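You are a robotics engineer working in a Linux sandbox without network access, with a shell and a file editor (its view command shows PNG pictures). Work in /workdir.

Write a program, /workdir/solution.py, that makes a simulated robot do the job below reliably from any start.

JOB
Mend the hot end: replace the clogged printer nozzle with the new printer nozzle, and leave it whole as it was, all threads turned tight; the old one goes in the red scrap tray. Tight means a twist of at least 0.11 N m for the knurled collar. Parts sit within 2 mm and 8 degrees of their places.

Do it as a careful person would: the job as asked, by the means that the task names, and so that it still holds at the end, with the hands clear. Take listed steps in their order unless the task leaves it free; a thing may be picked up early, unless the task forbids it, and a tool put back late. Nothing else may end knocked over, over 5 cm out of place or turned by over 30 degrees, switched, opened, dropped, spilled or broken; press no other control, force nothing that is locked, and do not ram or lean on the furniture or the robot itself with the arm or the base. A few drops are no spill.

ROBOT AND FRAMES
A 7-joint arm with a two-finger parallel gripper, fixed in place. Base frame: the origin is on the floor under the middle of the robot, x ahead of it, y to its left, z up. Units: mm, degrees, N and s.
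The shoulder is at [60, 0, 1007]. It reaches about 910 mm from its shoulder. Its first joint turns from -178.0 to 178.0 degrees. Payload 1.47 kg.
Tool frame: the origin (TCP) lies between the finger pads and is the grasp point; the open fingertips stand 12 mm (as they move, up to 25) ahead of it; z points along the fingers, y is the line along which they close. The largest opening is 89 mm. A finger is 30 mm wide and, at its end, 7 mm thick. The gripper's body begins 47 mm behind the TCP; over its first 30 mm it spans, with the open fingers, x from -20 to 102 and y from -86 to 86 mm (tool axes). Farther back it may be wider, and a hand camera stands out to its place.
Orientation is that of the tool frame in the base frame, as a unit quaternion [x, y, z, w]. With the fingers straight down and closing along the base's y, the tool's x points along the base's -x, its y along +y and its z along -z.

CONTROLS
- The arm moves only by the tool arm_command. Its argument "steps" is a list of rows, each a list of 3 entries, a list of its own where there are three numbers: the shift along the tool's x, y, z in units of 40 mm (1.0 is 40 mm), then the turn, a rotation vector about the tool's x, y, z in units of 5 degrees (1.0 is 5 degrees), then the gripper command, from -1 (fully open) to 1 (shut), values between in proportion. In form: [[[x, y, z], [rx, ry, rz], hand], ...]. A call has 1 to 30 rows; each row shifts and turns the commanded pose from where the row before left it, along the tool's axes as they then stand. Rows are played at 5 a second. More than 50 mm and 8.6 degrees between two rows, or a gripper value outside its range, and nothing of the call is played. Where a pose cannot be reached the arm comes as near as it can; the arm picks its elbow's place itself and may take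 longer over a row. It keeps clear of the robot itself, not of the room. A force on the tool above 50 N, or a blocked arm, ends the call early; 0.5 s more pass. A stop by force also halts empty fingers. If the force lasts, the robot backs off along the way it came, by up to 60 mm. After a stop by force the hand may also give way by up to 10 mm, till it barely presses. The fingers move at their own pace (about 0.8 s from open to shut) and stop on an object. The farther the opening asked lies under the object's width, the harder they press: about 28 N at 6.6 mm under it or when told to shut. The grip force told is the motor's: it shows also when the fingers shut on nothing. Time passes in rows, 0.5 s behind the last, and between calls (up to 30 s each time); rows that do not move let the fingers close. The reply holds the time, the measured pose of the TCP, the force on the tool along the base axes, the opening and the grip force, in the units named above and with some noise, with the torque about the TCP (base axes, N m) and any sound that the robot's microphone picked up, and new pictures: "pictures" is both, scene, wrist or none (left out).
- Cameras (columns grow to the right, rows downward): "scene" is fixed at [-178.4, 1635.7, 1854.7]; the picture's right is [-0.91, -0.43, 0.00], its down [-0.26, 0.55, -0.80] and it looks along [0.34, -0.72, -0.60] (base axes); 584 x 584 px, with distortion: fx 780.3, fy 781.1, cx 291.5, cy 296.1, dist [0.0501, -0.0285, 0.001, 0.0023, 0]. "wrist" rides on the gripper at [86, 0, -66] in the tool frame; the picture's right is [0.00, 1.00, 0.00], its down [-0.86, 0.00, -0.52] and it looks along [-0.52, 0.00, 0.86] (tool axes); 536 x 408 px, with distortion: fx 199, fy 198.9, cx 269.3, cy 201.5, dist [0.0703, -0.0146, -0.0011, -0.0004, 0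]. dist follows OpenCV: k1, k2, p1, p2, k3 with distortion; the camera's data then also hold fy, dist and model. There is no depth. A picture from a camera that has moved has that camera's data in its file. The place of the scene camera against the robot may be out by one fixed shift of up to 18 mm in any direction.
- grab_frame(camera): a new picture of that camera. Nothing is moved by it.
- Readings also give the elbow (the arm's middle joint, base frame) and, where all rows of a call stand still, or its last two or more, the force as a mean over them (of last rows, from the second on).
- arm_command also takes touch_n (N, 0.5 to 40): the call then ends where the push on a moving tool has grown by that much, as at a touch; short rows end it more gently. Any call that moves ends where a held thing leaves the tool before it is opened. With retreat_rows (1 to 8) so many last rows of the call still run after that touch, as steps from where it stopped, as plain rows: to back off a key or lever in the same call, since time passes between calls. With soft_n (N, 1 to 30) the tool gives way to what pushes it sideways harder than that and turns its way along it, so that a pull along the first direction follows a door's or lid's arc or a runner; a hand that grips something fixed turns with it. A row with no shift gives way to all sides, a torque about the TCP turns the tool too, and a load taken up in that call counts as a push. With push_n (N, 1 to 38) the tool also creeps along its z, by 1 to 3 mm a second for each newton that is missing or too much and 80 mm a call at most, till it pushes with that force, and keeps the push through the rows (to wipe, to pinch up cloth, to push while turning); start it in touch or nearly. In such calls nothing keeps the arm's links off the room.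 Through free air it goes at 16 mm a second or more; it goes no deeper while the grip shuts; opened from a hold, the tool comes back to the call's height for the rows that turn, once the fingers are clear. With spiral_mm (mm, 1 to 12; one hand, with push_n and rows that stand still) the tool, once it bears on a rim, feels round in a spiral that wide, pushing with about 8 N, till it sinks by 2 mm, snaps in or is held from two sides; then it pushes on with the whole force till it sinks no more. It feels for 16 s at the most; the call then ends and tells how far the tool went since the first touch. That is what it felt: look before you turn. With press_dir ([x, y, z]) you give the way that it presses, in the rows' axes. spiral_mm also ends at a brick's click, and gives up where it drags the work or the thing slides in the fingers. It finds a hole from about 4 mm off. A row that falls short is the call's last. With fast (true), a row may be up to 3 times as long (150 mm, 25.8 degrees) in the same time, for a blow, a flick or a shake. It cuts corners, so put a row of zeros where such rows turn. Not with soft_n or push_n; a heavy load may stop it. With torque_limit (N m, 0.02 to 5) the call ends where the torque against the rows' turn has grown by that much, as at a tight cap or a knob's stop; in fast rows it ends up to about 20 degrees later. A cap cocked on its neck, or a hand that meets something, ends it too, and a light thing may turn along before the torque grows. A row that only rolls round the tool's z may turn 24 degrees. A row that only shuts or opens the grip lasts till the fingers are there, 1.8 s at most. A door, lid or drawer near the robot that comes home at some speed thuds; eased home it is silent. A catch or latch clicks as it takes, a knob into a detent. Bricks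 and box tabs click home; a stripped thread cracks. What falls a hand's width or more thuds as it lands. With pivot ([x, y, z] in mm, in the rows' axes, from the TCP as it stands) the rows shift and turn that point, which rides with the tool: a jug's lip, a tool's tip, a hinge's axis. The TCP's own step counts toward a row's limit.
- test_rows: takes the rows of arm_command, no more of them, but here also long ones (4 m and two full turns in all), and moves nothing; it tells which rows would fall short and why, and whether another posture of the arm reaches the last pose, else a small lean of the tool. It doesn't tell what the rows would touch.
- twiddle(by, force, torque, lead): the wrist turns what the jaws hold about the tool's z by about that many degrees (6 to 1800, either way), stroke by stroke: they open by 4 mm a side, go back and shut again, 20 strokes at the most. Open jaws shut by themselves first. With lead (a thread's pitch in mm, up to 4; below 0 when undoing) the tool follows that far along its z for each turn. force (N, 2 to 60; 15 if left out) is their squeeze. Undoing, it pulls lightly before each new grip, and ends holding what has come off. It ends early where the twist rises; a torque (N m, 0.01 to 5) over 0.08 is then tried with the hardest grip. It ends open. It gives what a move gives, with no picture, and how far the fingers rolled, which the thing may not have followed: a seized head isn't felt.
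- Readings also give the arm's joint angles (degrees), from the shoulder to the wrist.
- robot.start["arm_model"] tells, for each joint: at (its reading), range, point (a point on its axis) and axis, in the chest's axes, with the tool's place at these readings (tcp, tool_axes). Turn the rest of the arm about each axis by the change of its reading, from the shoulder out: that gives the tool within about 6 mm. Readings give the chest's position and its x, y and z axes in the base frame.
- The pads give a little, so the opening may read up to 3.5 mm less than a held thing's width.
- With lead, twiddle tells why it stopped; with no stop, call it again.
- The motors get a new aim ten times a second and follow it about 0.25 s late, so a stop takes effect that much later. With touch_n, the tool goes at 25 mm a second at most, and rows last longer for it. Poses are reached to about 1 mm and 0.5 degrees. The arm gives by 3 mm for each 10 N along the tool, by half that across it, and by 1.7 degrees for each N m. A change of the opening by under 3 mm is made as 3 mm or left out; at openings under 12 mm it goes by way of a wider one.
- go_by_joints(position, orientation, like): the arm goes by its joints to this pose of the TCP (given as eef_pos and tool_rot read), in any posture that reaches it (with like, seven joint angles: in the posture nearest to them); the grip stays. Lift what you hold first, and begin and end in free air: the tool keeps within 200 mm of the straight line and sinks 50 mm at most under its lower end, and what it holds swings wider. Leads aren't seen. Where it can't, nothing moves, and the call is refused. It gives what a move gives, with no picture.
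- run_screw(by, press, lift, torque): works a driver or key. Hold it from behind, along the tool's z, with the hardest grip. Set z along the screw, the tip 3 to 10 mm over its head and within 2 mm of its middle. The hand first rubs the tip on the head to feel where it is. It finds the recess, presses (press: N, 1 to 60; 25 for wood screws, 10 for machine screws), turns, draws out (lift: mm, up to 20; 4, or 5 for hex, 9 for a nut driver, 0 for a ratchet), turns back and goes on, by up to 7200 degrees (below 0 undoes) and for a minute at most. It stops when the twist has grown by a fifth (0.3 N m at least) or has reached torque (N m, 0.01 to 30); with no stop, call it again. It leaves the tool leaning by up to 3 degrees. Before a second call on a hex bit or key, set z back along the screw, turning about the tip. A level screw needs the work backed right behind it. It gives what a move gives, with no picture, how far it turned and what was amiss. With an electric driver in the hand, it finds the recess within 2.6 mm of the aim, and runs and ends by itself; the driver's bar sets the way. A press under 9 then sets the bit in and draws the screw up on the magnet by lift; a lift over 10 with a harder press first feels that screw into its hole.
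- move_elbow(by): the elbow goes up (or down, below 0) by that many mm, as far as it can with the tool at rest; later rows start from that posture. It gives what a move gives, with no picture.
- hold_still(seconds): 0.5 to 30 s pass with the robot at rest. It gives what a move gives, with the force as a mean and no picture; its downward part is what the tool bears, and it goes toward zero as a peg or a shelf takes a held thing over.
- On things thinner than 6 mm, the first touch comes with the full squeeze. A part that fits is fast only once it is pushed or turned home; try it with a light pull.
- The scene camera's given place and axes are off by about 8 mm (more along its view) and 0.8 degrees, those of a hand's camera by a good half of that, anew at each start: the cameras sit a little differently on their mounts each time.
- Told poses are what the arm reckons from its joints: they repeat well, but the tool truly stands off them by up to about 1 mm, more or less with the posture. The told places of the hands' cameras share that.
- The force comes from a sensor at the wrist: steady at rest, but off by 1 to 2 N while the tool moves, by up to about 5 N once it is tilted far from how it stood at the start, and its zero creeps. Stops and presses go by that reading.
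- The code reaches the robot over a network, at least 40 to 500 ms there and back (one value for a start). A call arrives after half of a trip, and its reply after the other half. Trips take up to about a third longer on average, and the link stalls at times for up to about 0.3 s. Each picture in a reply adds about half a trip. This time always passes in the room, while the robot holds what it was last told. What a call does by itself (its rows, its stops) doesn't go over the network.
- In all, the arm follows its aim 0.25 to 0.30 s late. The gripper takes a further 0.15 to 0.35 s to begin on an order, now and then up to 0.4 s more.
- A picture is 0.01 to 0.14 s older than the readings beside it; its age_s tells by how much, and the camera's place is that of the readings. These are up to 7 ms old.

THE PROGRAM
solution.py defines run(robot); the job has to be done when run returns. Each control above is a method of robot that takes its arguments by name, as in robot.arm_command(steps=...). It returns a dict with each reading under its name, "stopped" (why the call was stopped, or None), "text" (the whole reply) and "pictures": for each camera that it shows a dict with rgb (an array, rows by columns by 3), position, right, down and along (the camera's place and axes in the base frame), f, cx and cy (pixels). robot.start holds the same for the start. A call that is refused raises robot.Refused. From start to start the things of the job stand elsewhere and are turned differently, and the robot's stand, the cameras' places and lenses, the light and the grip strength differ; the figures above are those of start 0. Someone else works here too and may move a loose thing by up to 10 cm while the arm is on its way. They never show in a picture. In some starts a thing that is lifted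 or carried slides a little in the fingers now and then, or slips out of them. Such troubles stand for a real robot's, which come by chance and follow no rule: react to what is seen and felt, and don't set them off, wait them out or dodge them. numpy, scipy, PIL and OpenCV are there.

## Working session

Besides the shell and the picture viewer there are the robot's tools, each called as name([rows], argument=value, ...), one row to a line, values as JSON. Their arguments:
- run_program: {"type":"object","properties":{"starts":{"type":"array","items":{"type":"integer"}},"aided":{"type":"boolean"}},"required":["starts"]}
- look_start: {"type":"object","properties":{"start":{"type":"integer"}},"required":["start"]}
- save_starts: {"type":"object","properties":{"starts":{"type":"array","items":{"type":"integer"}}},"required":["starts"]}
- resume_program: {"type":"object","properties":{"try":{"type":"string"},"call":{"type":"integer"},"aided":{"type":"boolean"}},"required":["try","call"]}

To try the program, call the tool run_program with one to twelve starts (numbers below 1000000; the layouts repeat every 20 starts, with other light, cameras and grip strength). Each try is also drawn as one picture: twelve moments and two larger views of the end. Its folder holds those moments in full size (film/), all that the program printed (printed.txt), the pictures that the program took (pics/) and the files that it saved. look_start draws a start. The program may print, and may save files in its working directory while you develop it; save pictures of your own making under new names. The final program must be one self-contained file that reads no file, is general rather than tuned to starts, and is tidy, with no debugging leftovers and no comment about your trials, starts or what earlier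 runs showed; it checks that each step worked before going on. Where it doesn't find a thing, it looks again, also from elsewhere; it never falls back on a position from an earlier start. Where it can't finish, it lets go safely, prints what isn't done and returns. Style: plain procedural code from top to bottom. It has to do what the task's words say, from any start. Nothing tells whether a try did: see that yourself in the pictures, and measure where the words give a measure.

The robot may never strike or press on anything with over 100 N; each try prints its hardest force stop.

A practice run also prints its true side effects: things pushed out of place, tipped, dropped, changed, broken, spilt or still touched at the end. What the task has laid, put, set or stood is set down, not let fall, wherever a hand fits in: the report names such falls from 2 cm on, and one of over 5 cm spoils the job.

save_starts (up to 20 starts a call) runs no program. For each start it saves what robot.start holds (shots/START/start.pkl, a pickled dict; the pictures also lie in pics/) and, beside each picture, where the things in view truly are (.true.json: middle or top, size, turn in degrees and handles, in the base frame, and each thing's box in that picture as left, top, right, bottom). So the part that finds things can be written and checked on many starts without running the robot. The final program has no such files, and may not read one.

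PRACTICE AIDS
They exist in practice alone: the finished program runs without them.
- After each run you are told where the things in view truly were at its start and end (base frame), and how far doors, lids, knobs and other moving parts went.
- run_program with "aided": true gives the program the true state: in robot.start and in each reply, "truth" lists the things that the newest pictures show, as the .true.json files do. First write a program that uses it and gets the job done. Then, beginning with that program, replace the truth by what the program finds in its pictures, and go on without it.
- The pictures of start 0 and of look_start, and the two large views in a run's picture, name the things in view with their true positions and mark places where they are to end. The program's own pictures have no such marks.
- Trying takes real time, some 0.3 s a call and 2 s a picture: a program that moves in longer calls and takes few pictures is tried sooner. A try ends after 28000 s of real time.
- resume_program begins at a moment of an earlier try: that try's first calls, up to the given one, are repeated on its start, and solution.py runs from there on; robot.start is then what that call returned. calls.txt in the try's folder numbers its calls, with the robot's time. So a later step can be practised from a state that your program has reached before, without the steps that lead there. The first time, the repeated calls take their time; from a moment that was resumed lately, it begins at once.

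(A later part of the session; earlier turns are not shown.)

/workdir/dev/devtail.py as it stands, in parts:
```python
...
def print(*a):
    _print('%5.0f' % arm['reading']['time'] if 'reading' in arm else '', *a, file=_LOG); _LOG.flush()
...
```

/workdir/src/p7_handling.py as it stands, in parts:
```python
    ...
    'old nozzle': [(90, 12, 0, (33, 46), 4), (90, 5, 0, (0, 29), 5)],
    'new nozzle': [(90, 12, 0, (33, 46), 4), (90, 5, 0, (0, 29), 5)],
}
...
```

```bash
cd /workdir; python3 - <<'E'
import glob,re
P=[];Q=[];G=[];N=[];M=[]
for f in sorted(glob.glob('runs/039_*/log.txt')+glob.glob('runs/04[23]_*/log.txt')):
    L=open(f).read().split('\n')
    fz=lambda l: float(re.search(r'F \[([^]]*)\]',l).group(1).split(',')[2])
    p=[l for l in L if 'drive<drive<lift_off' in l]; q=[l for l in L if 'drive<drive<press_on' in l]
    P.append(round(-min(map(fz,p)))); N.append(len(p)); Q.append(round(max(map(fz,q)))); M.append(len(q)); G.append(float(re.search(r'gap \S+ (\S+)',p[0]).group(1)))
print('pull',P); print('steps',N); print('press',Q); print('steps',M); print('grip',G)
E
grep -h feel_for_seat runs/039_*/log.txt runs/04[23]_*/log.txt | grep -v call | awk '{n=($3=="new")?$5:$4; k=$3" "n; c[k]++} END{for(k in c) print k,c[k]}'; grep -h "seen_on_axis.*True" runs/039_*/log.txt runs/04[23]_*/log.txt | grep -v call | sed 's/new nozzle/nozzle/; s/[][]/ /g' | awk '{printf "%s %s\n",$3,$7}' | sort -k1,1 -k2,2n | awk '{a[$1]=a[$1]" "$2} END{for(k in a) print k,a[k]}'
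```

```text
collar True 26
new True 26
sock True 26
duct True 26
duct  -0.5 -0.5 -0.4 -0.4 -0.4 -0.4 -0.4 -0.4 -0.3 -0.3 -0.3 -0.3 -0.3 -0.3 -0.2 -0.2 -0.2 -0.2 -0.2 -0.2 -0.1 0. 0.1 0.1 0.2 0.2 0.6 0.6 0.8 0.8 0.8 0.9 0.9 0.9 1. 1. 1. 1. 1. 1.1 1.1 1.1 1.1 1.1 1.2 1.2 1.2 1.2 1.2 1.3 1.3 1.5
sock  -1.2 -0.9 -0.7 -0.7 -0.7 -0.7 -0.7 -0.6 -0.5 -0.4 -0.4 -0.4 -0.3 -0.2 -0.2 -0.1 -0.1 -0. -0. -0. 0. 0.1 0.2 0.2 0.4 0.8
nozzle  -0.7 -0.6 -0.5 -0.5 -0.5 -0.4 -0.3 -0.3 -0.2 -0.2 -0.2 -0.1 -0.1 -0.1 -0. -0. -0. 0.1 0.1 0.1 0.1 0.3 0.3 0.3 0.4 0.5
collar  -1.1 -1. -0.8 -0.8 -0.7 -0.7 -0.7 -0.7 -0.6 -0.6 -0.5 -0.5 -0.5 -0.5 -0.5 -0.5 -0.5 -0.5 -0.4 -0.3 -0.3 -0.2 -0.1 0.1 0.2 0.6 1.8 2. 2.2 2.3 2.3 2.4 2.4 2.4 2.5 2.5 2.5 2.5 2.5 2.5 2.6 2.6 2.6 2.6 2.7 2.7 2.8 2.8 2.8 2.9 2.9 3.Traceback (most recent call last):
  File "<stdin>", line 7, in <module>
ValueError: min() iterable argument is empty
```

```bash
cd /workdir && cat dev/build.sh && wc src/*.py && cat src/p1_geometry.py src/p2*.py
```

```text
#!/bin/bash
# build.sh [extra files]: dev build;  build.sh final: plain
cd /workdir
if [ "$1" = final ]; then cat src/p[1-9]*.py > solution.py; else cat src/p[1-9]*.py dev/devtail.py "$@" > solution.py; fi
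python3 -m pyflakes solution.py 2>/dev/null || python3 -c "import ast;ast.parse(open('solution.py').read())"
   81   303  2243 src/p1_geometry.py
   79   660  4251 src/p2_things.py
  307  2052 16178 src/p3_vision.py
  111   782  5218 src/p4_space.py
  167   892  7401 src/p5_motion.py
  287  1669 12925 src/p6_finding.py
  250  1542 11460 src/p7_handling.py
  208  1064  8652 src/p8_job.py
 1490  8964 68328 total
"""Replace the clogged nozzle of a printer hot end.

The duct, the sock and the collar come off, the clogged nozzle goes into the scrap tray, the new one
goes in, and the three parts go back on. Things are found by fitting their outlines to the pictures.
Poses are 4 x 4 matrices in the base frame (mm); a thing's origin is the middle of its foot.
"""
import itertools

import cv2
import numpy as np
from scipy.spatial.transform import Rotation

# ---------------------------------------------------------------- geometry

UP = np.array([0.0, 0.0, 1.0])


def pose(rotation=np.eye(3), point=(0, 0, 0)):
    matrix = np.eye(4)
    matrix[:3, :3], matrix[:3, 3] = rotation, point
    return matrix


def shift(x=0.0, y=0.0, z=0.0):
    return pose(point=(x, y, z))


def turn(x=0.0, y=0.0, z=0.0):
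    """Pose turned by a rotation vector given in degrees."""
    return pose(cv2.Rodrigues(np.radians([x, y, z]))[0])


def pointing_down(heading, lean=0.0):
    """Tool axes with the camera's side opposite the heading; a positive lean lifts that side."""
    return turn(z=heading) @ turn(y=180 + lean)


def apply(matrix, points):
    """Points carried by a pose, or by each of a stack of poses."""
    return np.asarray(points, float) @ np.swapaxes(matrix[..., :3, :3], -1, -2) + (
        matrix[..., None, :3, 3] if matrix.ndim > 2 else matrix[:3, 3])


def inverse(matrix):
    return np.linalg.inv(matrix)


def length(vectors):
    return np.linalg.norm(vectors, axis=-1)


def unit(vectors):
    return vectors / np.maximum(length(vectors), 1e-9)[..., None]


def wrap(degrees):
    return (degrees + 180) % 360 - 180


def bearing(vector):
    return np.degrees(np.arctan2(vector[..., 1], vector[..., 0]))


def angle(a, b):
    return np.degrees(np.arccos(np.clip(np.sum(unit(a) * unit(b), -1), -1, 1)))


def tilt(matrix):
    return angle(matrix[..., :3, 2], UP)


def turned(*profile, x=0.0):
    """Corner points of a convex turned solid, from (height, radius) pairs."""
    a = np.linspace(0, 2 * np.pi, 36, endpoint=False)
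    return np.vstack([np.c_[x + r * np.cos(a), r * np.sin(a), np.full(len(a), z)] for z, r in profile])


def block(xs, ys, zs):
    return np.array([[x, y, z] for x in xs for y in ys for z in zs], float)


# ---------------------------------------------------------------- the things

# For each colour: the contrasts (weights of red, green and blue) in which it stands out, and its ranges
# of hue (degrees), saturation and chroma.
COLOURS = {
    'orange': ([(1, 0, -1)], (8, 34), (0.22, 1), (22, 255)),
    'blue': ([(-0.3, -0.7, 1)], (205, 240), (0.33, 1), (22, 255)),
    'sky': ([(-1, 0, 1)], (186, 214), (0.16, 1), (22, 255)),
    'red': ([(1, -1, 0)], (-20, 11), (0.28, 1), (22, 255)),
    'brass': ([(0.5, 0.5, -1)], (31, 62), (0.42, 1), (22, 255)),
    'wood': ([(1, 0, -1)], (28, 56), (0.16, 0.55), (22, 255)),
    'brown': ([(-0.4, -0.3, -0.3), (0.8, -0.2, -0.9)], (-10, 42), (0.12, 0.6), (5, 48)),
    'steel': ([(0.33, 0.34, 0.33)], (0, 361), (0, 1), (0, 45)),
    'black': ([(-0.4, -0.3, -0.3)], (0, 361), (0, 1), (0, 45)),
}

DUCT = [turned((27.8, 24), (34.6, 24)), block((-31, 31), (-7.4, 7.4), (27.8, 34.6)),
        turned((0, 7.5), (34.6, 7.5), x=-31), turned((0, 7.5), (34.6, 7.5), x=31)]
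NOZZLE = [turned((30.2, 7.9), (32.2, 7.9)), turned((32.2, 5.4), (46.1, 5.4), (52.3, 1.2))]
STEM = [turned((0, 2.7), (30.2, 2.7))]
PLATE = [block((-54.8, 54.8), (-40, 40), (1.5, 7.1))]
CORE = [turned((8, 14), (58, 14)), turned((58, 9), (66, 9)),
        turned((8, 6), (60, 6), x=-31), turned((8, 6), (60, 6), x=31)]
TRAY_WALLS = [block((-50, 50), (-40, 40), (0, 4)), block((-50, -47), (-40, 40), (0, 22)), block((47, 50), (-40, 40), (0, 22)),
              block((-50, 50), (-40, -37), (0, 22)), block((-50, 50), (37, 40), (0, 22))]
SEAT = {'duct': 50.0, 'sock': 46.0, 'collar': 59.0, 'old nozzle': 36.0, 'new nozzle': 36.0}
LAYER = {'duct': 3, 'sock': 2, 'collar': 1, 'old nozzle': 0, 'new nozzle': 0}

# Each thing is a list of (colour, convex solids); earlier entries hide later ones.
SHAPES = {
    'hot end': [('orange', [solid + (0, 0, SEAT['duct']) for solid in DUCT]),
                (None, CORE + [turned((46, 18), (75, 18))]), ('sky', PLATE)],
    'mount': [(None, CORE), ('sky', PLATE)],
    'duct': [('orange', DUCT)],
    'sock': [('blue', [turned((0, 17.9), (28.3, 17.9))])],
    'collar': [('steel', [turned((0, 13.7), (12.8, 13.7))])],
    'old nozzle': [('brown', NOZZLE), ('steel', STEM)],
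    'new nozzle': [('brass', NOZZLE), ('steel', STEM)],
    'tray': [('red', [block((-49.2, 49.2), (-39.5, 39.5), (0, 22))])],
    'stand': [('wood', [block((-55, 55), (-32, 32), (0, 6)), block((-45, 45), (-16, 16), (6, 36))])],
    'open fingers': [(None, [block((-17, 17), (side * 43.4, side * 58.4), (-35, -11)) for side in (-1, 1)]),
                     ('black', [block((-13.7, 15.5), (side * 44.4, side * 51.9), (-15, 10.3)) for side in (-1, 1)])],
}
# Circles on the end faces, which tell top from bottom: height, radius and the way the face looks.
RINGS = {'collar': [(12.8, 6.4, 1), (12.8, 13.6, 1), (0, 9.0, -1), (0, 13.6, -1)],
         'sock': [(28.3, 6.9, 1), (0, 14.5, -1)]}
# Tilts (degrees) at which a thing rests on a flat surface.
RESTS = {'duct': (0, 59, 180), 'sock': (0, 90, 180), 'collar': (0, 90, 180), 'old nozzle': (0, 98), 'new nozzle': (0, 98)}
# Further tilts to look for: a nozzle's end easily comes to lie on something.
PROPPED = {'old nozzle': (58, 78, 118, 135), 'new nozzle': (58, 78, 118, 135)}

USUAL_BENCH_HEIGHT = 730.0      # only a first guess; the height is measured

world = {}      # the latest known pose of each thing
arm = {}        # the robot, its latest reading, and the correction of the hand camera's mount


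def corners(name):
    return np.vstack([solid for _, solids in SHAPES[name] for solid in solids])


def middle(name):
    return np.array([0, 0, corners(name)[:, 2].max() / 2])


def fingertip(gap):
    """How far the fingertips stand ahead of the TCP at an opening."""
    return np.sqrt(55 ** 2 - (gap / 2 - 9) ** 2) - 30


def hand_boxes(gap):
    """Fingers, links and body as (low corner, high corner) in the tool frame."""
    y, z = gap / 2, fingertip(gap)
    side = [((-15, y, z - 22), (15, y + 7, z)), ((-15, y, z - 45), (15, y + 14, z - 22)),
            ((-19, min(y, 16), -70), (19, y + 36, z - 45))]
    other = [((lo[0], -hi[1], lo[2]), (hi[0], -lo[1], hi[2])) for lo, hi in side]
    return np.array(side + other + [((-38, -60, -150), (38, 60, -60))], float)
```

```bash
cd /workdir && cat src/p3*.py src/p4*.py
```

```text
# ---------------------------------------------------------------- pictures

def tool_pose(reading):
    return pose(Rotation.from_quat(reading['tool_rot']).as_matrix(), reading['eef_pos'])


def make_view(reading, camera):
    """A white-balanced picture with its camera and the state of the hand."""
    picture = reading['pictures'][camera]
    rgb = picture['rgb'].astype(np.float32)
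    sample = rgb[::4, ::4].reshape(-1, 3)
    level = sample.mean(1)
    sample = sample[(level > 50) & (level < 220) & (np.ptp(sample, axis=1) < 0.35 * level)]
    if len(sample) > 100:
        rgb /= np.median(sample / sample.mean(1, keepdims=True), axis=0)
    axes = np.array([picture['right'], picture['down'], picture['along']], float).T
    return {'rgb': rgb, 'on hand': camera == 'wrist', 'tool': tool_pose(reading), 'gap': reading['finger_gap'],
            'told': pose(Rotation.from_matrix(axes).as_matrix(), picture['position']),
            'focal': np.array([picture['f'], picture.get('fy', picture['f'])]),
            'centre': np.array([picture['cx'], picture['cy']]),
            'dist': np.array(picture.get('dist', np.zeros(5)), float), 'slopes': {}}


def camera_pose(view):
    return view['tool'] @ arm['mount'] if view['on hand'] else view['told']


def project(view, points):
    """Pixels of points; those far outside the field of view are pulled in to just outside it."""
    camera = camera_pose(view)
    local = (points - camera[:3, 3]) @ camera[:3, :3]
    flat = local[..., :2] / np.maximum(local[..., 2:], 1.0)
    flat = flat / np.maximum(length(flat) / 1.9, 1)[..., None]
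    x, y = flat[..., 0], flat[..., 1]
    k1, k2, p1, p2, k3 = view['dist']
    r2 = x * x + y * y
    radial = 1 + r2 * (k1 + r2 * (k2 + r2 * k3))
    bent = np.stack([x * radial + 2 * p1 * x * y + p2 * (r2 + 2 * x * x),
                     y * radial + p1 * (r2 + 2 * y * y) + 2 * p2 * x * y], -1)
    return bent * view['focal'] + view['centre']


def point_at_height(view, pixel, height):
    """Where a pixel's ray meets a level plane, or None."""
    bent = ((pixel - view['centre']) / view['focal']).reshape(1, 1, 2)
    camera = camera_pose(view)
    ray = camera[:3, :3] @ np.r_[cv2.undistortPoints(bent, np.eye(3), view['dist']).ravel(), 1]
    return camera[:3, 3] + ray * (height - camera[2, 3]) / ray[2] if ray[2] < -0.2 else None


def in_sight(view, points, margin=1.5):
    """Which points lie in the picture and are not behind the hand."""
    pixels = project(view, points)
    seen = np.all((pixels > 3) & (pixels < np.array(view['rgb'].shape[1::-1]) - 4), axis=1)
    if view['on hand']:
        to_tool = inverse(view['tool'])
        eye = apply(to_tool, camera_pose(view)[:3, 3])
        rays = (apply(to_tool, points) - eye)[:, None] + 1e-9
        boxes = hand_boxes(view['gap'])
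        a, b = (boxes[:, 0] - margin - eye) / rays, (boxes[:, 1] + margin - eye) / rays
        enter, leave = np.minimum(a, b).max(-1), np.maximum(a, b).min(-1)
        seen &= ~np.any((enter < leave) & (enter < 1) & (leave > 0), axis=1)
    return seen


def slopes(view, colour):
    """Gradients over the picture of a colour's contrasts."""
    if colour not in view['slopes']:
        contrasts = [cv2.GaussianBlur(view['rgb'] @ np.float32(weights), (0, 0), 0.7) for weights in COLOURS[colour][0]]
        view['slopes'][colour] = [np.dstack([cv2.Scharr(contrast, -1, 1, 0), cv2.Scharr(contrast, -1, 0, 1)]) / 32
                                  for contrast in contrasts]
    return view['slopes'][colour]


def has_colour(rgb, colour):
    """Which pixels are of a colour."""
    hue, saturation, value = cv2.split(cv2.cvtColor(rgb, cv2.COLOR_RGB2HSV))
    _, hues, saturations, chromas = COLOURS[colour]
    mask = (hue - hues[0]) % 360 < hues[1] - hues[0]
    for measure, (low, high) in ((saturation, saturations), (saturation * value, chromas)):
        mask &= (measure >= low) & (measure <= high)
    return mask


def likeness(rgb, colour, size):
    """Where a top view looks like a thing of a colour and a size (pixels).

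    Steel parts are told by edges that run in all directions on a plain ground.
    """
    if colour != 'steel':
        near, around = (cv2.GaussianBlur(np.float32(has_colour(rgb, colour)), (0, 0), sigma) for sigma in (size / 3, size))
        return near - around
    plain = cv2.erode(np.uint8(has_colour(rgb, colour)), np.ones((5, 5)))
    dx, dy = (cv2.Scharr(np.log(rgb.max(2) + 25), -1, *order) * plain / 32 for order in ((1, 0), (0, 1)))
    xx, xy, yy = (cv2.GaussianBlur(product, (0, 0), size / 3) for product in (dx * dx, dx * dy, dy * dy))
    return 3 * np.sqrt(np.maximum((xx + yy) / 2 - np.hypot((xx - yy) / 2, xy), 0))


# ---------------------------------------------------------------- outlines

def border(view, solid, place):
    """Points about 1.5 pixels apart on a convex solid's silhouette, with their outward normals."""
    pixels = project(view, apply(place, solid))
    hull = cv2.convexHull(np.float32(pixels), returnPoints=False)[:, 0]
    ahead = np.roll(hull, -1)
    sides = np.maximum(length(pixels[ahead] - pixels[hull]), 1e-6)
    ends = np.cumsum(sides)
    along = np.linspace(0, ends[-1], int(np.clip(ends[-1] / 1.5, 4, 200)), endpoint=False)
    side = np.searchsorted(ends, along, 'right')
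    step = solid[ahead[side]] - solid[hull[side]]
    points = solid[ahead[side]] - step * ((ends[side] - along) / sides[side])[:, None]
    tangent = unit(project(view, apply(place, points + 0.01 * step)) - project(view, apply(place, points)))
    return points, tangent[:, ::-1] * (1, -1)


def outline(view, name, place):
    """The visible outline of a thing as a list of (colour, points in the thing's frame, normals)."""
    covered = np.zeros(view['rgb'].shape[:2], np.uint8)
    limit = np.array(covered.shape[::-1]) - 1
    curves = []
    for colour, solids in SHAPES[name]:
        borders = [border(view, solid, place) for solid in solids]
        traces = [project(view, apply(place, points)) for points, _ in borders]
        for trace in traces:
            cv2.fillPoly(covered, [np.int32(trace * 8)], 1, shift=3)
        points, normals = (np.vstack(column) for column in zip(*borders))
        outside = np.clip(np.int32(np.rint(np.vstack(traces) + 1.7 * normals)), 0, limit)
        free = covered[outside[:, 1], outside[:, 0]] == 0
        if colour:
            curves.append((colour, points[free], normals[free]))
    eye = apply(inverse(place), camera_pose(view)[:3, 3])
    for height, radius, facing in RINGS.get(name, ()):
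        if unit(eye - (0, 0, height))[2] * facing > 0.25:
            curves.append(('steel', *border(view, turned((height, radius)), place)))
    if name == 'open fingers':
        return curves
    seen = [in_sight(view, apply(place, points)) for _, points, _ in curves]
    return [(colour, points[ok], normals[ok]) for (colour, points, normals), ok in zip(curves, seen) if ok.any()]


def edge_strength(view, colour, pixels, normals):
    """How strongly the contrast falls along the normals, counting only edges that run the right way."""
    slope = np.array([cv2.remap(field, np.float32(pixels), None, cv2.INTER_CUBIC) for field in slopes(view, colour)])
    fall = -np.sum(slope * normals[:, None], -1)
    fall = np.abs(fall) if colour == 'steel' else np.maximum(fall, 0)
    return np.max(fall * (fall / np.maximum(length(slope), 1e-3)) ** 4, axis=0)


def find_edges(view, name, place, reach):
    """Outline points, their normals, the pixels of the edges near them, and the edges' weights."""
    found = [(np.zeros((0, 3)), np.zeros((0, 2)), np.zeros((0, 2)), np.zeros(0))]
    offsets = np.arange(-reach, reach + 0.1, 0.25)
    for colour, points, normals in outline(view, name, place):
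        pixels = project(view, apply(place, points))
        strength = edge_strength(view, colour, pixels[:, None] + offsets[:, None] * normals[:, None], normals)
        peaks = np.zeros_like(strength)
        peaks[:, 1:-1] = strength[:, 1:-1] * (strength[:, 1:-1] >= np.maximum(strength[:, 2:], strength[:, :-2]))
        best = np.argmax(peaks / (1 + (offsets / reach) ** 2), axis=1)
        weights = np.clip((peaks[np.arange(len(best)), best] - 2) / 4, 0, 1)
        found.append((points, normals, pixels + offsets[best, None] * normals, weights))
    return [np.concatenate(column) for column in zip(*found)]


def support(view, name, place):
    """The share of a thing's visible outline that the picture bears out, all directions counting alike."""
    points, normals, edges, weights = find_edges(view, name, place, 2.0)
    miss = np.sum((project(view, apply(place, points)) - edges) * normals, -1)
    direction = np.int32(np.rint(bearing(normals) / 30)) % 12
    shares = 1 / (np.bincount(direction, minlength=12)[direction] + len(points) / 12)
    return np.sum(shares * weights * np.exp(-(miss / 1.2) ** 4)) / max(shares.sum(), 1e-9) * min(len(points) / 25, 1)


def fit(name, guess, views, play, reaches=(6, 3, 2, 2), axes=np.eye(4), calibrate=False):
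    """Move a pose onto the edges in the views.

    play holds the expected shifts (mm) and turns (degrees) along the given axes. With calibrate, the
    hand camera's mount is fitted as well, except along the tool, which views from above don't show.
    """
    pivot = pose(axes[:3, :3], apply(guess, middle(name)))
    relative, mount = inverse(pivot) @ guess, arm['mount']
    scale = np.r_[play, (6, 6, 0, 1, 1, 1) if calibrate else ()]
    free = np.flatnonzero(scale)

    def placed(x):
        change = x * scale
        if calibrate:
            arm['mount'] = shift(*change[6:9]) @ mount @ turn(*change[9:])
        return pivot @ shift(*change[:3]) @ turn(*change[3:6]) @ relative

    def misses(x):
        place = placed(x)
        return np.concatenate([np.sum((project(view, apply(place, points)) - edges) * normals, -1)
                               for view, (points, normals, edges, _) in zip(views, found)])

    x = np.zeros(len(scale))
    for reach in reaches:
        found = [find_edges(view, name, placed(x), reach) for view in views]
        strengths = np.concatenate([edges[3] for edges in found])
        miss = misses(x)
        jacobian = np.array([(misses(x + 1e-3 * step) - miss) / 1e-3 for step in np.eye(len(x))[free]]).T
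        change = np.zeros(len(free))
        for _ in range(6):
            weights = strengths / (1 + ((miss + jacobian @ change) / (0.25 * reach)) ** 2)
            normal = jacobian.T * weights
            change = -np.linalg.solve(normal @ jacobian + np.eye(len(free)), normal @ miss + x[free])
        x[free] += change
    return placed(x)


def slide(view, name, place, reach):
    """Shift a pose on the level by up to reach pixels to where its outline matches best: (score, pose)."""
    step = max(1.0, reach / 14)
    span = np.arange(-reach, reach + 0.1, step)
    shifts = np.stack(np.meshgrid(span, span), -1).reshape(-1, 2)
    total, count = np.zeros(len(shifts)), 0
    for colour, points, normals in outline(view, name, place):
        pixels = project(view, apply(place, points[::2]))
        strength = edge_strength(view, colour, pixels[:, None] + shifts, normals[::2])
        total += np.sum(strength / (strength + 4), axis=0)
        count += len(pixels)
    centre = apply(place, middle(name))
    moved = point_at_height(view, project(view, centre) + shifts[np.argmax(total)], centre[2])
    if moved is None:
        return 0.0, place
    return total.max() / max(count, 8), shift(*(moved - centre)) @ place


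def resting_poses(name):
    """The ways a thing can rest on the level z = 0, with its coloured part over the origin."""
    poses = []
    for lean in RESTS.get(name, (0,)) + PROPPED.get(name, ()):
        round_way = lean in (0, 180) and name in SEAT and name != 'duct'
        for heading in (0,) if round_way else range(0, 180 if lean in (0, 180) else 360, 15):
            rest = turn(z=heading) @ turn(x=lean)
            centre = apply(rest, np.vstack(SHAPES[name][0][1])).mean(0)
            poses.append(shift(-centre[0], -centre[1], -apply(rest, corners(name))[:, 2].min()) @ rest)
    return poses


def likely_spots(view, colour, solids, area, count):
    """Points over an area (frame, x range, y range) at which a view may show some solids; lone blobs come first."""
    frame, xs, ys = area
    low, high = np.vstack(solids).min(0), np.vstack(solids).max(0)
    step = max(1.5, (xs[1] - xs[0]) / 500)
    size = int(max(high[1] - low[1], 20) / step)
    x, y = np.meshgrid(np.arange(*xs, step), np.arange(*ys, step))
    points = apply(frame, np.dstack([x, y, np.full(x.shape, (low[2] + high[2]) / 2)]))
    top = cv2.remap(view['rgb'], np.float32(project(view, points)), None, cv2.INTER_LINEAR,
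                    borderMode=cv2.BORDER_REPLICATE)
    score = likeness(top, colour, size)
    peaks = (score >= cv2.dilate(score, np.ones((size, size)))) & (score > 0.04)
    ring = cv2.circle(np.zeros((2 * size + 1, 2 * size + 1), np.uint8), (size, size), size, 1)
    spots = points[peaks][np.argsort((0.8 * cv2.dilate(score, ring) - score)[peaks])]
    return spots[in_sight(view, spots, margin=4)][:count] if len(spots) else []


def colouring(view, name, place):
    """One if the picture has a thing's colour well within its outline, down to nought if it hasn't."""
    colour, solids = SHAPES[name][0]
    inner = apply(place, np.vstack([0.65 * solid + 0.35 * solid.mean(0) for solid in solids]))
    rgb = cv2.remap(view['rgb'], np.float32(project(view, inner))[None], None, cv2.INTER_LINEAR)
    seen = in_sight(view, inner)
    return min(np.sum(has_colour(rgb, colour) & seen) / max(0.35 * seen.sum(), 1), 1)


def agreement(views, name, place):
    """How well the views that have a thing in sight bear out its outline and colour."""
    probes = apply(place, corners(name)[::3])
    shares = np.array([in_sight(view, probes).mean() for view in views])
    return shares @ [support(view, name, place) * colouring(view, name, place) for view in views] / max(shares.sum(), 0.8)


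def candidates(name, views, area, count=10):
    """Places in an area where the views show a thing at rest, as (agreement, pose), the best first."""
    found, level = [], area[0][2, 3]
    for view in views:
        eye = camera_pose(view)[:3, 3]
        for spot in [spot for layer in SHAPES[name][::2] for spot in likely_spots(view, *layer, area, count)]:
            reach = max(4.0, (16 if name in SEAT else 30) * view['focal'][0] / length(spot - eye))
            tries = []
            for rest in resting_poses(name):
                height = level + apply(rest, (0, 0, spot[2] - level))[2]
                x, y, _ = eye + (spot - eye) * (eye[2] - height) / (eye[2] - spot[2])
                tries.append(slide(view, name, shift(x, y, level) @ rest, reach))
            for _, place in sorted(tries, key=lambda entry: -entry[0])[:4]:
                place = fit(name, place, views, (10, 10, 0.5, 0, 0, 20), (4, 2, 2))
                found.append((agreement(views, name, place), place))
    return sorted(found, key=lambda entry: -entry[0])


def odd_poses(name, views, centre):
    """Poses at any tilt, such as of a part that leans on something, in which some views show it near a point."""
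    eyes = np.array([camera_pose(view)[:3, 3] for view in views])
    tries = []
    for lean in range(0, 181, 20):
        for heading in np.linspace(0, 360, int(1 + 17 * np.sin(np.radians(lean))), endpoint=False):
            for spin in range(0, 180, 20 if name == 'duct' else 180):
                place = shift(*centre) @ turn(z=heading) @ turn(x=lean) @ turn(z=spin) @ shift(*-middle(name))
                scores, places = zip(*(slide(view, name, place, 24) for view in views))
                rays = unit(apply(np.array(places), [middle(name)])[:, 0] - eyes)
                across = np.eye(3) - rays[:, :, None] * rays[:, None] + 1e-3 * np.eye(3)
                meeting = np.linalg.solve(across.sum(0), np.einsum('nij,nj->i', across, eyes - centre))
                tries.append((sum(scores), shift(*meeting) @ place))
    tries.sort(key=lambda entry: -entry[0])
    return [fit(name, place, views, (8, 8, 8, 15, 15, 15), (8, 6, 4, 3, 2, 2)) for _, place in tries[:10]]


# ---------------------------------------------------------------- room to move

# The leaflets stand behind the hot end; the hand keeps out of this box (the hot end's frame).
LEAFLETS = block((-450, 700), (128, 400), (0, 270))
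TALLEST = 53.0      # a loose part, which may have been moved unseen


def bench():
    return world['mount'][2, 3]


def hand_balls(gap):
    """Points and balls (x, y, z, radius) that fill the hand and the wrist, in the tool frame."""
    y, z = gap / 2, fingertip(gap)
    balls = [(x, y + out, z - back, 0) for x in (-15, -5, 5, 15)
             for out, back in ((0, 0), (7.5, 0), (0, 10), (7.5, 10), (0, 20), (11, 20), (0, 34), (11, 34))]
    balls += [(0, y + 12, z - 52, 20), (0, y / 2 + 38, -58, 24), (0, 25, -90, 42), (86, 30, -67, 19)]
    balls += [(x, -y, z, radius) for x, y, z, radius in balls]
    return np.array(balls + [(86, 0, -67, 19), (60, 0, -100, 28), (-20, 0, -100, 37), (-28, 0, -148, 48),
                             (0, 0, -150, 50), (0, 0, -200, 52), (0, 0, -250, 58)])


def thing_balls(name, place):
    points = apply(place, corners(name)[::3])
    return np.c_[points, np.zeros(len(points))]


def obstacles(ignore):
    """Boxes round the known things, as (frame, solid); the tray counts by its floor and walls."""
    boxes = [(world['mount'], LEAFLETS)]
    for name, place in world.items():
        if name not in ignore:
            solids = TRAY_WALLS if name == 'tray' else [solid for _, layer in SHAPES[name] for solid in layer]
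            boxes += [(place, solid) for solid in solids]
    return boxes


def clearance(places, balls, ignore=(), floor=0.0):
    """For each of a stack of poses, how far balls that ride with it stay from the things and the bench.

    The bench is taken to be higher by floor.
    """
    points = apply(places, balls[:, :3])
    room = points[..., 2] - bench() - floor
    for frame, solid in obstacles(ignore):
        local = apply(inverse(frame), points)
        outside = np.maximum(solid.min(0) - local, local - solid.max(0))
        room = np.minimum(room, length(np.maximum(outside, 0)) + np.minimum(outside.max(-1), 0))
    return np.min(room - balls[:, 3], axis=-1)


def heading_of(tools):
    return bearing(tools[..., :3, 1]) - 90


def posture(tools):
    """With the elbow up: the distance from shoulder to wrist, the wrist's bend and the forearm's roll."""
    along = tools[..., :3, 2]
    wrist = tools[..., :3, 3] - 247 * along - arm['shoulder']
    ahead = np.sum(wrist * along, -1)
    stretch = np.hypot(ahead, length(wrist - ahead[..., None] * along) - 76)
    crook = np.arccos(np.clip((stretch ** 2 + 351 ** 2 - 298 ** 2) / (2 * stretch * 351), -1, 1))
    slope = (np.arcsin(unit(wrist)[..., 2]) - crook - np.radians(13))[..., None]
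    outward = unit(wrist * (1, 1, 0))
    forearm, under = outward * np.cos(slope) + UP * np.sin(slope), outward * np.sin(slope) - UP * np.cos(slope)
    return stretch, angle(forearm, along), angle(np.cross(forearm, along), np.cross(forearm, under))


def strain(tools):
    """How awkward each of a stack of tool poses is; infinite where the arm can't take it.

    Poses like one that has just failed cost more, so that the next try differs.
    """
    stretch, bend, roll = posture(tools)
    lean = 180 - tilt(tools)
    swing = wrap(bearing(tools[..., :3, 3] - arm['shoulder']) - heading_of(tools) - 180)
    cost = (0.04 * lean + 0.004 * np.abs(wrap(heading_of(tools) - arm['heading']))
            + 0.05 * np.maximum(stretch - 605, 0) + 0.05 * np.maximum(300 - stretch, 0)
            + 0.05 * np.maximum(35 - bend, 0) + 0.04 * np.maximum(np.abs(swing) - 115, 0))
    for failed in arm['failed']:
        cost = cost + 3 * ((length((tools - failed)[..., :3, 3]) < 25) & (length((tools - failed)[..., :3, 0]) < 0.3))
    possible = (stretch < 636) & (stretch > 230) & (bend > 20) & (roll < 105) & (lean < 71) & (np.abs(swing) < 155)
    return np.where(possible, cost, np.inf)


def pose_costs(tools, balls, ignore, least=1.5, ample=4.0, floor=0.0):
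    """The strain of tool poses plus a charge for tight room; infinite where the room is too small."""
    costs = strain(tools)
    usable = np.isfinite(costs)
    room = clearance(tools[usable], balls, ignore, floor)
    costs[usable] += np.where(room < least, np.inf, 2.5 * np.maximum(1 - room / ample, 0))
    return costs


def free_spots(name, count=1):
    """Free places on the bench before the hot end for a part to stand on, the best first."""
    spots = np.array([world['mount'] @ shift(x, y) for x in range(-220, 221, 10) for y in range(-150, 1, 10)])
    room = clearance(spots, np.array([[0, 0, 5, 0.0]]), {name}, floor=-np.inf)
    local = apply(inverse(world['mount']), spots[:, :3, 3])
    reach = length((spots[:, :3, 3] - arm['shoulder'])[:, :2])
    costs = (length(local) + 0.5 * np.abs(local[:, 1] + 50) + 8 * np.maximum(75 - room, 0)
             + 3 * np.maximum(np.abs(reach - 510) - 110, 0))
    for failed in arm['failed']:
        costs += 200 * (length((spots - failed)[:, :2, 3]) < 50)
    chosen = []
    for _ in range(count):
        chosen.append(spots[np.argmin(costs)])
        costs += 1000 * (length((spots - chosen[-1])[:, :2, 3]) < 60)
    return chosen
```

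```bash
cd /workdir && cat src/p5*.py src/p6*.py
```

```text
# ---------------------------------------------------------------- moving

def note(reading):
    arm['reading'], arm['tool'] = reading, tool_pose(reading)
    return reading


def force():
    return np.array(arm['reading'].get('mean force') or arm['reading']['ft_force'], float)


def holding():
    return arm['held'] is not None and arm['reading']['grasp_force'] > 1.5 and (
        arm['reading']['finger_gap'] > 0.7 * arm['held'][2])


def check_hold():
    """Raise if the part in the hand has been lost."""
    if arm['held'] and not holding():
        name, in_hand, _ = arm['held']
        arm['held'], arm['dropped'] = None, name
        world[name] = arm['tool'] @ in_hand
        world[name][2, 3] = bench()
        raise RuntimeError(f'the {name} slipped out of the fingers')


def line(start, goal, step, spin=None):
    """Poses from start to goal, turning about the vertical by spin degrees (the short way if left out)."""
    if spin is None:
        spin = wrap(heading_of(goal) - heading_of(start))
    swing = Rotation.from_matrix(goal[:3, :3] @ (turn(z=spin) @ start)[:3, :3].T).as_rotvec(degrees=True)
    way = goal[:3, 3] - start[:3, 3]
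    count = int(max(length(way) / step, (abs(spin) + length(swing)) / 8)) + 1
    return [pose((turn(*swing * share) @ turn(z=spin * share) @ start)[:3, :3], start[:3, 3] + share * way)
            for share in np.arange(1, count + 1) / count]


def rows_through(poses):
    steps = inverse(np.array([arm['tool'], *poses[:-1]])) @ np.array(poses)
    turns = Rotation.from_matrix(steps[:, :3, :3]).as_rotvec(degrees=True)
    return [[(step[:3, 3] / 40).tolist(), (by / 5).tolist(), arm['grip']] for step, by in zip(steps, turns)]


def drive(poses, **options):
    """Take the tool through poses and let it settle. Returns why it stopped early, or None."""
    rows = rows_through(poses + poses[-1:] * 2)
    arm['heard'] = ''
    for first in range(0, len(rows), 30):
        reading = note(arm['robot'].arm_command(steps=rows[first:first + 30], **options))
        arm['heard'] += reading['text']
        if reading['stopped']:
            break
    check_hold()
    return None if 'left the tool' in (reading['stopped'] or '') else reading['stopped']


def move(goal, step=20.0, within=1.0, **options):
    """Move in a straight line and trim the end. Returns False if the tool met something on the way."""
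    for _ in range(4):
        stopped = drive(line(arm['tool'], goal, step), **options)
        if stopped:
            return False
        miss = inverse(goal) @ arm['tool']
        if length(miss[:3, 3]) < within and tilt(miss) < 1.5:
            break
    if length(miss[:3, 3]) > max(within, 3) or tilt(miss) > 3:
        arm['failed'].append(goal)
        raise RuntimeError('the arm did not get to where it was sent')
    return True


def raised(matrix, by):
    return shift(z=by) @ matrix


def set_gap(gap):
    arm['grip'] = float(np.clip(1 - 2 * gap / 89, -1, 1))
    note(arm['robot'].arm_command(steps=[[[0, 0, 0], [0, 0, 0], arm['grip']]]))


def route(goal, height, spin, upright):
    """Poses up to a height, across, and down to a goal; if upright, the hand turns so before the hot end."""
    start = arm['tool']
    a, d = (raised(end, max(height - end[2, 3], 0)) for end in (start, goal))
    front = apply(world['mount'], (0, -130, 0))
    b, c = (shift(*front[:2], end[2, 3]) @ pointing_down(heading_of(end)) for end in (a, d))
    across = line(a, b, 25) + line(b, c, 25, spin) + line(c, d, 25) if upright else line(a, d, 25, spin)
    return line(start, a, 20), [a] + across, [d] + line(d, goal, 20)


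def reachable(poses):
    """Ask the robot whether it can follow a path."""
    rows = rows_through(poses[::-1 - len(poses) // 30][::-1])
    return 'every row is in reach' in arm['robot'].test_rows(steps=rows)['text']


def free_route(goal):
    """The lowest route that the arm can follow and that keeps the hand, and what it holds, clear of everything."""
    start, balls, ignore = arm['tool'], hand_balls(arm['reading']['finger_gap']), ()
    if arm['held']:
        balls, ignore = np.vstack([balls, thing_balls(*arm['held'][:2])]), {arm['held'][0]}
    floor = TALLEST - 8 if length((goal - start)[:2, 3]) > 15 else 0
    last_joint = arm['reading']['joint angles'][6] + wrap(
        bearing(goal[:3, 3] - arm['shoulder']) - bearing(start[:3, 3] - arm['shoulder']))
    short = wrap(heading_of(goal) - heading_of(start))
    spins = sorted((short, short - np.copysign(360, short)), key=lambda spin: abs(last_joint - spin))
    low, high = sorted((start[2, 3], goal[2, 3]))
    for ceiling, margin, spin, upright in itertools.product((190, 400), (10, 4, 0), spins, (False, True)):
        for height in np.arange(low, max(high + 10, bench() + ceiling), 10):
            rise, across, descent = route(goal, height, spin, upright)
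            stretch, bend, roll = posture(np.array(across))
            if (stretch.max() < 642 and bend[1:].min() > 12 and roll[1:].max() < 115
                    and clearance(np.array(across), balls, ignore, floor).min() > margin):
                if reachable(rise + across + descent):
                    return rise + across + descent
                break
    arm['failed'].append(goal)
    raise RuntimeError('there is no free way for the hand')


def unwind():
    """Bring a wrist that has turned over back to its usual posture, high over the bench."""
    drive(line(arm['tool'], raised(arm['tool'], bench() + 380 - arm['tool'][2, 3]), 20))
    side = bearing(world['mount'][:3, 3] - arm['shoulder'])
    ready = shift(*arm['shoulder'] + apply(turn(z=side), (330, 0, 100))) @ pointing_down(side + 180)
    if arm['tool'][2, 3] > bench() + 320:
        note(arm['robot'].go_by_joints(position=ready[:3, 3].tolist(), like=[float(side), -25, 0, 120, 0, 85, 0],
                                       orientation=Rotation.from_matrix(ready[:3, :3]).as_quat().tolist()))


def keep_elbow_up():
    """The elbow wanders to the side as the arm moves about; bring it back over the arm."""
    wrist = apply(arm['tool'], (0, 0, -247)) - arm['shoulder']
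    if abs((arm['reading']['elbow'] - arm['shoulder']) @ unit(np.cross(UP, wrist))) > 70:
        note(arm['robot'].move_elbow(by=250))


def travel(goal, within=2.0):
    """Take the hand to a goal in free air."""
    if arm['reading']['joint angles'][5] < 0 or abs(arm['reading']['joint angles'][4]) > 145:
        unwind()
    for _ in range(5):
        stopped = drive(free_route(goal))
        if stopped:
            raise RuntimeError(f'the arm was stopped: {stopped}')
        keep_elbow_up()
        miss = length((arm['tool'] - goal)[:3, 3])
        if miss < 10:
            break
    if miss > 10 or (miss > within and not move(goal, within=within)):
        raise RuntimeError('the arm did not get to where it was sent')


def lower(height, push, beyond=3.0):
    """Go straight down to meet something with the TCP at a height. Returns how far short it stopped."""
    for _ in range(2):
        drive(line(arm['tool'], raised(arm['tool'], height - beyond - arm['tool'][2, 3]), 2.0), touch_n=push)
        if arm['tool'][2, 3] < height + 2.5:
            break
    return arm['tool'][2, 3] - height


def snap(camera='wrist'):
    """A picture with the arm at rest."""
    return make_view(note(arm['robot'].arm_command(steps=[[[0, 0, 0], [0, 0, 0], arm['grip']]], pictures=camera)), camera)


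# ---------------------------------------------------------------- finding things

def best_hot_end(views, area, count):
    """The pose in an area at which one of some views shows the hot end, or None."""
    best, most = None, 0.55
    for view in views:
        for _, place in candidates('hot end', [view], area, count)[:3]:
            place = fit('hot end', place, [view], (20, 20, 10, 0, 0, 10), (4, 3, 2, 2))
            score = agreement([view], 'hot end', place)
            if score > most:
                best, most = place, score
    return best if best is None or apply(inverse(best), arm['shoulder'])[1] < 0 else best @ turn(z=180)


def search_hot_end():
    """The hot end's rough pose, from where the hand is or else from a sweep round the robot."""
    area = (shift(*arm['shoulder'][:2], USUAL_BENCH_HEIGHT), (-850, 850), (-850, 850))
    first = np.clip(bearing(arm['tool'][:3, 3] - arm['shoulder']), -105, 105)
    for side in (None, *np.arange(first, -105, -35), *range(-105, 106, 30)):
        if side is not None:
            goal = shift(*arm['shoulder'] + apply(turn(z=side), (400, 0, 90))) @ pointing_down(side + 90)
            roll = arm['reading']['joint angles'][6] + wrap(side - bearing(arm['tool'][:3, 3] - arm['shoulder']))
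            drive(line(arm['tool'], goal, 25, roll - 90))
            keep_elbow_up()
        place = best_hot_end([snap('wrist'), snap('scene')], area, 10)
        if place is not None:
            return place
    raise RuntimeError('the hot end is not to be seen')


def look_at(point, distance, side=None):
    """A picture of a point from about that far ahead of the TCP, if possible from a given side."""
    offset = shift(0.4 * (distance + 66) - 86, 0, -distance)
    tools = np.array([shift(*point) @ pointing_down(heading, lean) @ offset
                      for heading in arm['heading'] + np.arange(0, 360, 15) for lean in (-25, 0, 20, 40)])
    costs = pose_costs(tools, hand_balls(arm['reading']['finger_gap']), (), least=8, ample=25, floor=TALLEST - 8)
    rays = unit((tools @ arm['mount'])[:, :3, 3] - point)
    if side is not None:
        costs += 0.12 * angle(rays, side)
    sight = np.array([[shift(*point + far * ray) for far in range(15, 110, 8)] for ray in rays])
    costs += 0.6 * np.clip(8 - clearance(sight, np.zeros((1, 4)), SEAT, floor=-np.inf).min(1), 0, 12)
    if not np.isfinite(costs.min()):
        raise RuntimeError('the camera can not get there')
    travel(tools[np.argmin(costs)], within=5)
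    return snap()


def finger_offset(views):
    """How far along the tool the open fingers seem to stand from where they are."""
    views = [dict(view, tool=np.eye(4)) for view in views]
    guess = max((shift(z=z) for z in range(-24, 25)),
                key=lambda place: sum(support(view, 'open fingers', place) for view in views))
    return fit('open fingers', guess, views, (0.5, 0.5, 3, 0, 0, 0), (4, 2, 2))[2, 3]


def find_hot_end():
    """Measure the hot end's pose, and the hand camera's mount with it, from several sides."""
    set_gap(89)
    world.clear()
    rough = world['mount'] = search_hot_end()
    side = bearing(rough[:3, 3] - arm['shoulder'])
    arm['heading'] = min(bearing(rough[:3, 0]) + np.array([0, 180]), key=lambda h: abs(wrap(side - h - 180)))
    for back, height in ((90, 320), (60, 250), (120, 250)):
        travel(shift(*apply(rough, (0, -back, height))) @ pointing_down(arm['heading']), within=5)
        views = [snap()]
        place = best_hot_end(views, (rough, (-120, 120), (-120, 120)), 3)
        if place is not None:
            break
    else:
        raise RuntimeError('the hot end is not where it seemed to be')
    world['mount'] = place
    middle_heading = side + 180
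    for swing, back, height in ((wrap(arm['heading'] - middle_heading), 30, 200), (100, 15, 135), (0, 15, 135),
                                (-100, 15, 135), (wrap(arm['heading'] - middle_heading), 0, 135)):
        travel(shift(*apply(place, (0, -back, height))) @ pointing_down(middle_heading + swing), within=3)
        views.append(snap())
        place = world['mount'] = fit('hot end', place, views, (20, 20, 100, 0, 0, 10), (12, 6, 3, 2), calibrate=True)
    along = finger_offset(views)
    arm['mount'] = shift(z=-along) @ arm['mount']
    place = fit('hot end', raised(place, along), views, (2, 2, 2, 0, 0, 2), (2, 2))
    if min(support(view, 'hot end', place) for view in views[2:]) < 0.5:
        raise RuntimeError('the views of the hot end do not agree')
    world['mount'] = place
    arm['heading'] = min(bearing(place[:3, 0]) + np.array([0, 180]), key=lambda h: abs(wrap(arm['heading'] - h)))
    for name in ('duct', 'sock', 'collar', 'old nozzle'):
        world[name] = seat(name)
    arm['views'] = views[:1]


def seat(name):
    return raised(world['mount'], SEAT[name])


def on_axis(name):
    """Whether a part stands on the hot end, wholly or partly home."""
    local = inverse(world['mount']) @ world[name]
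    in_line = name != 'duct' or abs(local[1, 0]) < 0.07
    return length(local[:2, 3]) < 3 and tilt(local) < 10 and local[2, 3] > SEAT[name] - 3 and in_line


def on_hot_end(name, place):
    """Whether a part at a place is up on the hot end, straight or not."""
    local = apply(inverse(world['mount']) @ place, middle(name))
    return length(local[:2]) < 45 and local[2] > 40


def outermost(name):
    """Whether the hot end has nothing on it that belongs over a part, or in its place."""
    return not any(other != name and other in world and on_axis(other) and LAYER[other] >= LAYER[name] for other in SEAT)


def tray_floor():
    return raised(world['tray'], 4)


def in_tray(name):
    local = apply(inverse(world['tray']) @ world[name], middle(name))
    return bool(np.all(np.abs(local) < (46, 36, 40)))


def work_area():
    return world['mount'], (-450, 470), (-250, 135)


def plausibility(name, place):
    """Nought for a pose inside a fixed thing, less than one inside a loose thing, which may have moved."""
    inner = shift(*middle(name)) @ np.diag([0.7, 0.7, 0.7, 1]) @ shift(*-middle(name))
    loose = {other for other in SEAT if other == name or (other in world and not on_axis(other))}
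    if on_hot_end(name, place):
        sunk = apply(place, corners(name))[:, 2].min() < seat(name)[2, 3] - 2.5
        return 1.0 * (outermost(name) and not (sunk and name == 'collar'))     # the heater block looks like a collar
    free = [clearance(place[None], thing_balls(name, inner), ignore, floor=-np.inf)[0] > -1
            for ignore in (loose | {'tray'}, {name})]
    return 0.9 * free[0] + 0.1 * free[1]


def oddness(name, place):
    """A charge for a tilt at which a part doesn't rest by itself; more if there is nothing to lean on."""
    if np.abs(np.subtract(RESTS[name], tilt(place))).min() < 0.01:
        return 0.0
    return 0.05 if clearance(place[None], thing_balls(name, np.eye(4)), {name}, floor=-np.inf)[0] < 4 else 0.15


def levels_near(point):
    """The heights over the bench of the surfaces round a point."""
    tops = {'mount': 7.1, 'tray': 4.0, 'stand': 36.0}
    return [0.0] + [top for name, top in tops.items() if name in world and length((world[name][:3, 3] - point)[:2]) < 85]


def inspect(name, guess):
    """Look at a supposed part closely from two sides. Returns the best (agreement, pose) there."""
    centre = apply(guess, middle(name))
    views = [look_at(centre, 100)]
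    eye = unit(camera_pose(views[0])[:3, 3] - centre)
    wanted = guess[:3, 2] if abs(guess[2, 2]) < 0.7 and abs(eye @ guess[:3, 2]) < 0.35 else np.cross(eye, UP)
    views.append(look_at(centre, 100, unit(wanted) * (1 if wanted @ world['mount'][:3, 1] < 0 else -1) + UP))
    places = [fit(name, guess, views, (10, 10, 0.5, 0, 0, 20), (4, 2, 2))]
    for level in levels_near(centre):
        area = (shift(centre[0], centre[1], bench() + level), (-60, 60), (-60, 60))
        places += [place for _, place in candidates(name, views, area, 2)[:6]]
    places += [fit(name, place, views, (3, 3, 2, 6, 6, 8), (4, 2, 2)) for place in places]
    scores = [agreement(views, name, place) * plausibility(name, place) - oddness(name, place) for place in places]
    if max(scores) < 0.8:
        odd = odd_poses(name, views, centre)
        places += odd
        scores += [agreement(views, name, place) * plausibility(name, place) - oddness(name, place) - 0.05 for place in odd]
    return max(scores), places[np.argmax(scores)]


def seen_on_axis(name):
    """Look whether a part stands on the hot end, and note how high if it does."""
    travel(shift(*world['mount'][:3, 3]) @ shift(z=135) @ pointing_down(arm['heading']), within=3)
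    view = snap()
    tries = [fit(name, raised(seat(name), height), [view], (0.3, 0.3, 3, 0, 0, 0), (4, 2, 2))
             for height in range(0, 92 - int(SEAT[name]), 5)]
    scores = [support(view, name, place) * (place[2, 3] > seat(name)[2, 3] - 2.5) for place in tries]
    place = tries[np.argmax(scores)]
    if max(scores) > 0.6:
        world[name] = place
    return max(scores) > 0.6


def seen_in_tray(name):
    """Look whether a part is in the tray, and note its pose if it is."""
    found = candidates(name, [look_at(tray_floor()[:3, 3], 100, UP)], (tray_floor(), (-46, 46), (-36, 36)), 3)
    if found and found[0][0] > 0.35:
        world[name] = found[0][1]
        return in_tray(name)
    return False


def lookouts(name):
    """Pictures in which to seek a thing: of where it was last, then of the whole work area."""
    aims = [(apply(world['mount'], (x, y, 0)), 240)
            for x, y in ((0, -70), (-240, -40), (240, -40), (-120, 50), (120, 50), (-330, -120), (-330, 50), (330, -120))]
    if name in world:
        aims.insert(0, (world[name][:3, 3], 170))
    else:
        yield from list(arm['views'])
    for point, distance in aims:
        try:
            arm['views'].append(look_at(point, distance))
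        except RuntimeError:
            continue
        yield arm['views'][-1]


def suspects(name):
    """Poses that are worth a close look: what the lookouts show, and the top of the hot end."""
    for view in lookouts(name):
        found = [(score * plausibility(name, place), place) for score, place in candidates(name, [view], work_area())]
        yield from [place for score, place in sorted(found, key=lambda entry: -entry[0])[:6] if score > 0.45]
        if outermost(name):
            yield raised(world['mount'], 80) @ shift(*-middle(name))


def locate(name):
    """Find a part wherever it stands or lies, and note its pose."""
    set_gap(89)
    if outermost(name) and seen_on_axis(name):
        return
    seen = []
    for place in suspects(name):
        centre = apply(place, middle(name))
        if all(length(centre - other) > 25 for _, _, other in seen):
            world[name] = place
            try:
                seen.append((*inspect(name, place), centre))
            except RuntimeError:
                seen.append((0, place, centre))
            del world[name]
            if seen[-1][0] > 0.66:
                break
    world.pop(name, None)
    score, place, _ = max(seen, key=lambda entry: entry[0], default=(0, None, None))
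    if score < 0.5:
        raise RuntimeError(f'the {name} is not to be seen')
    world[name] = place


def locate_fixture(name, looks=9):
    """Find the tray or the stand in at most so many pictures. Returns whether it was found."""
    for _, view in zip(range(looks), lookouts(name)):
        found = candidates(name, [view], work_area(), 3)
        if found and found[0][0] > 0.55:
            world[name] = found[0][1]
            return True
    return False


def find_tray():
    if not locate_fixture('tray'):
        raise RuntimeError('the scrap tray is not to be seen')


def survey():
    find_tray()
    locate_fixture('stand', 3)
    locate('new nozzle')


def hidden(name):
    """Whether another thing stands between the hand's camera and a part."""
    sight = np.linspace(apply(world[name], middle(name)), (arm['tool'] @ arm['mount'])[:3, 3], 30)
    return clearance(np.eye(4)[None], np.c_[sight, np.zeros(30)], {name}, floor=-np.inf)[0] < 0


def refit(name, view, least):
    """Bring a resting thing's pose up to date from one picture. Returns whether it is still there."""
    place = fit(name, slide(view, name, world[name], 8)[1], [view], (3, 3, 0.2, 0, 0, 6), (3, 2, 2))
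    score = support(view, name, place)
    if score > least:
        world[name] = place
    return score > least


def take_stock(name):
    """After trouble with a part: find it again, and its loose neighbours if they have moved."""
    locate(name)
    for other in ('tray', *SEAT):
        if other != name and other in world and length((world[other] - world[name])[:3, 3]) < 170:
            if other == 'tray':
                find_tray()
            elif not on_axis(other) and not refit(other, look_at(world[other][:3, 3], 120), 0.55):
                locate(other)
```

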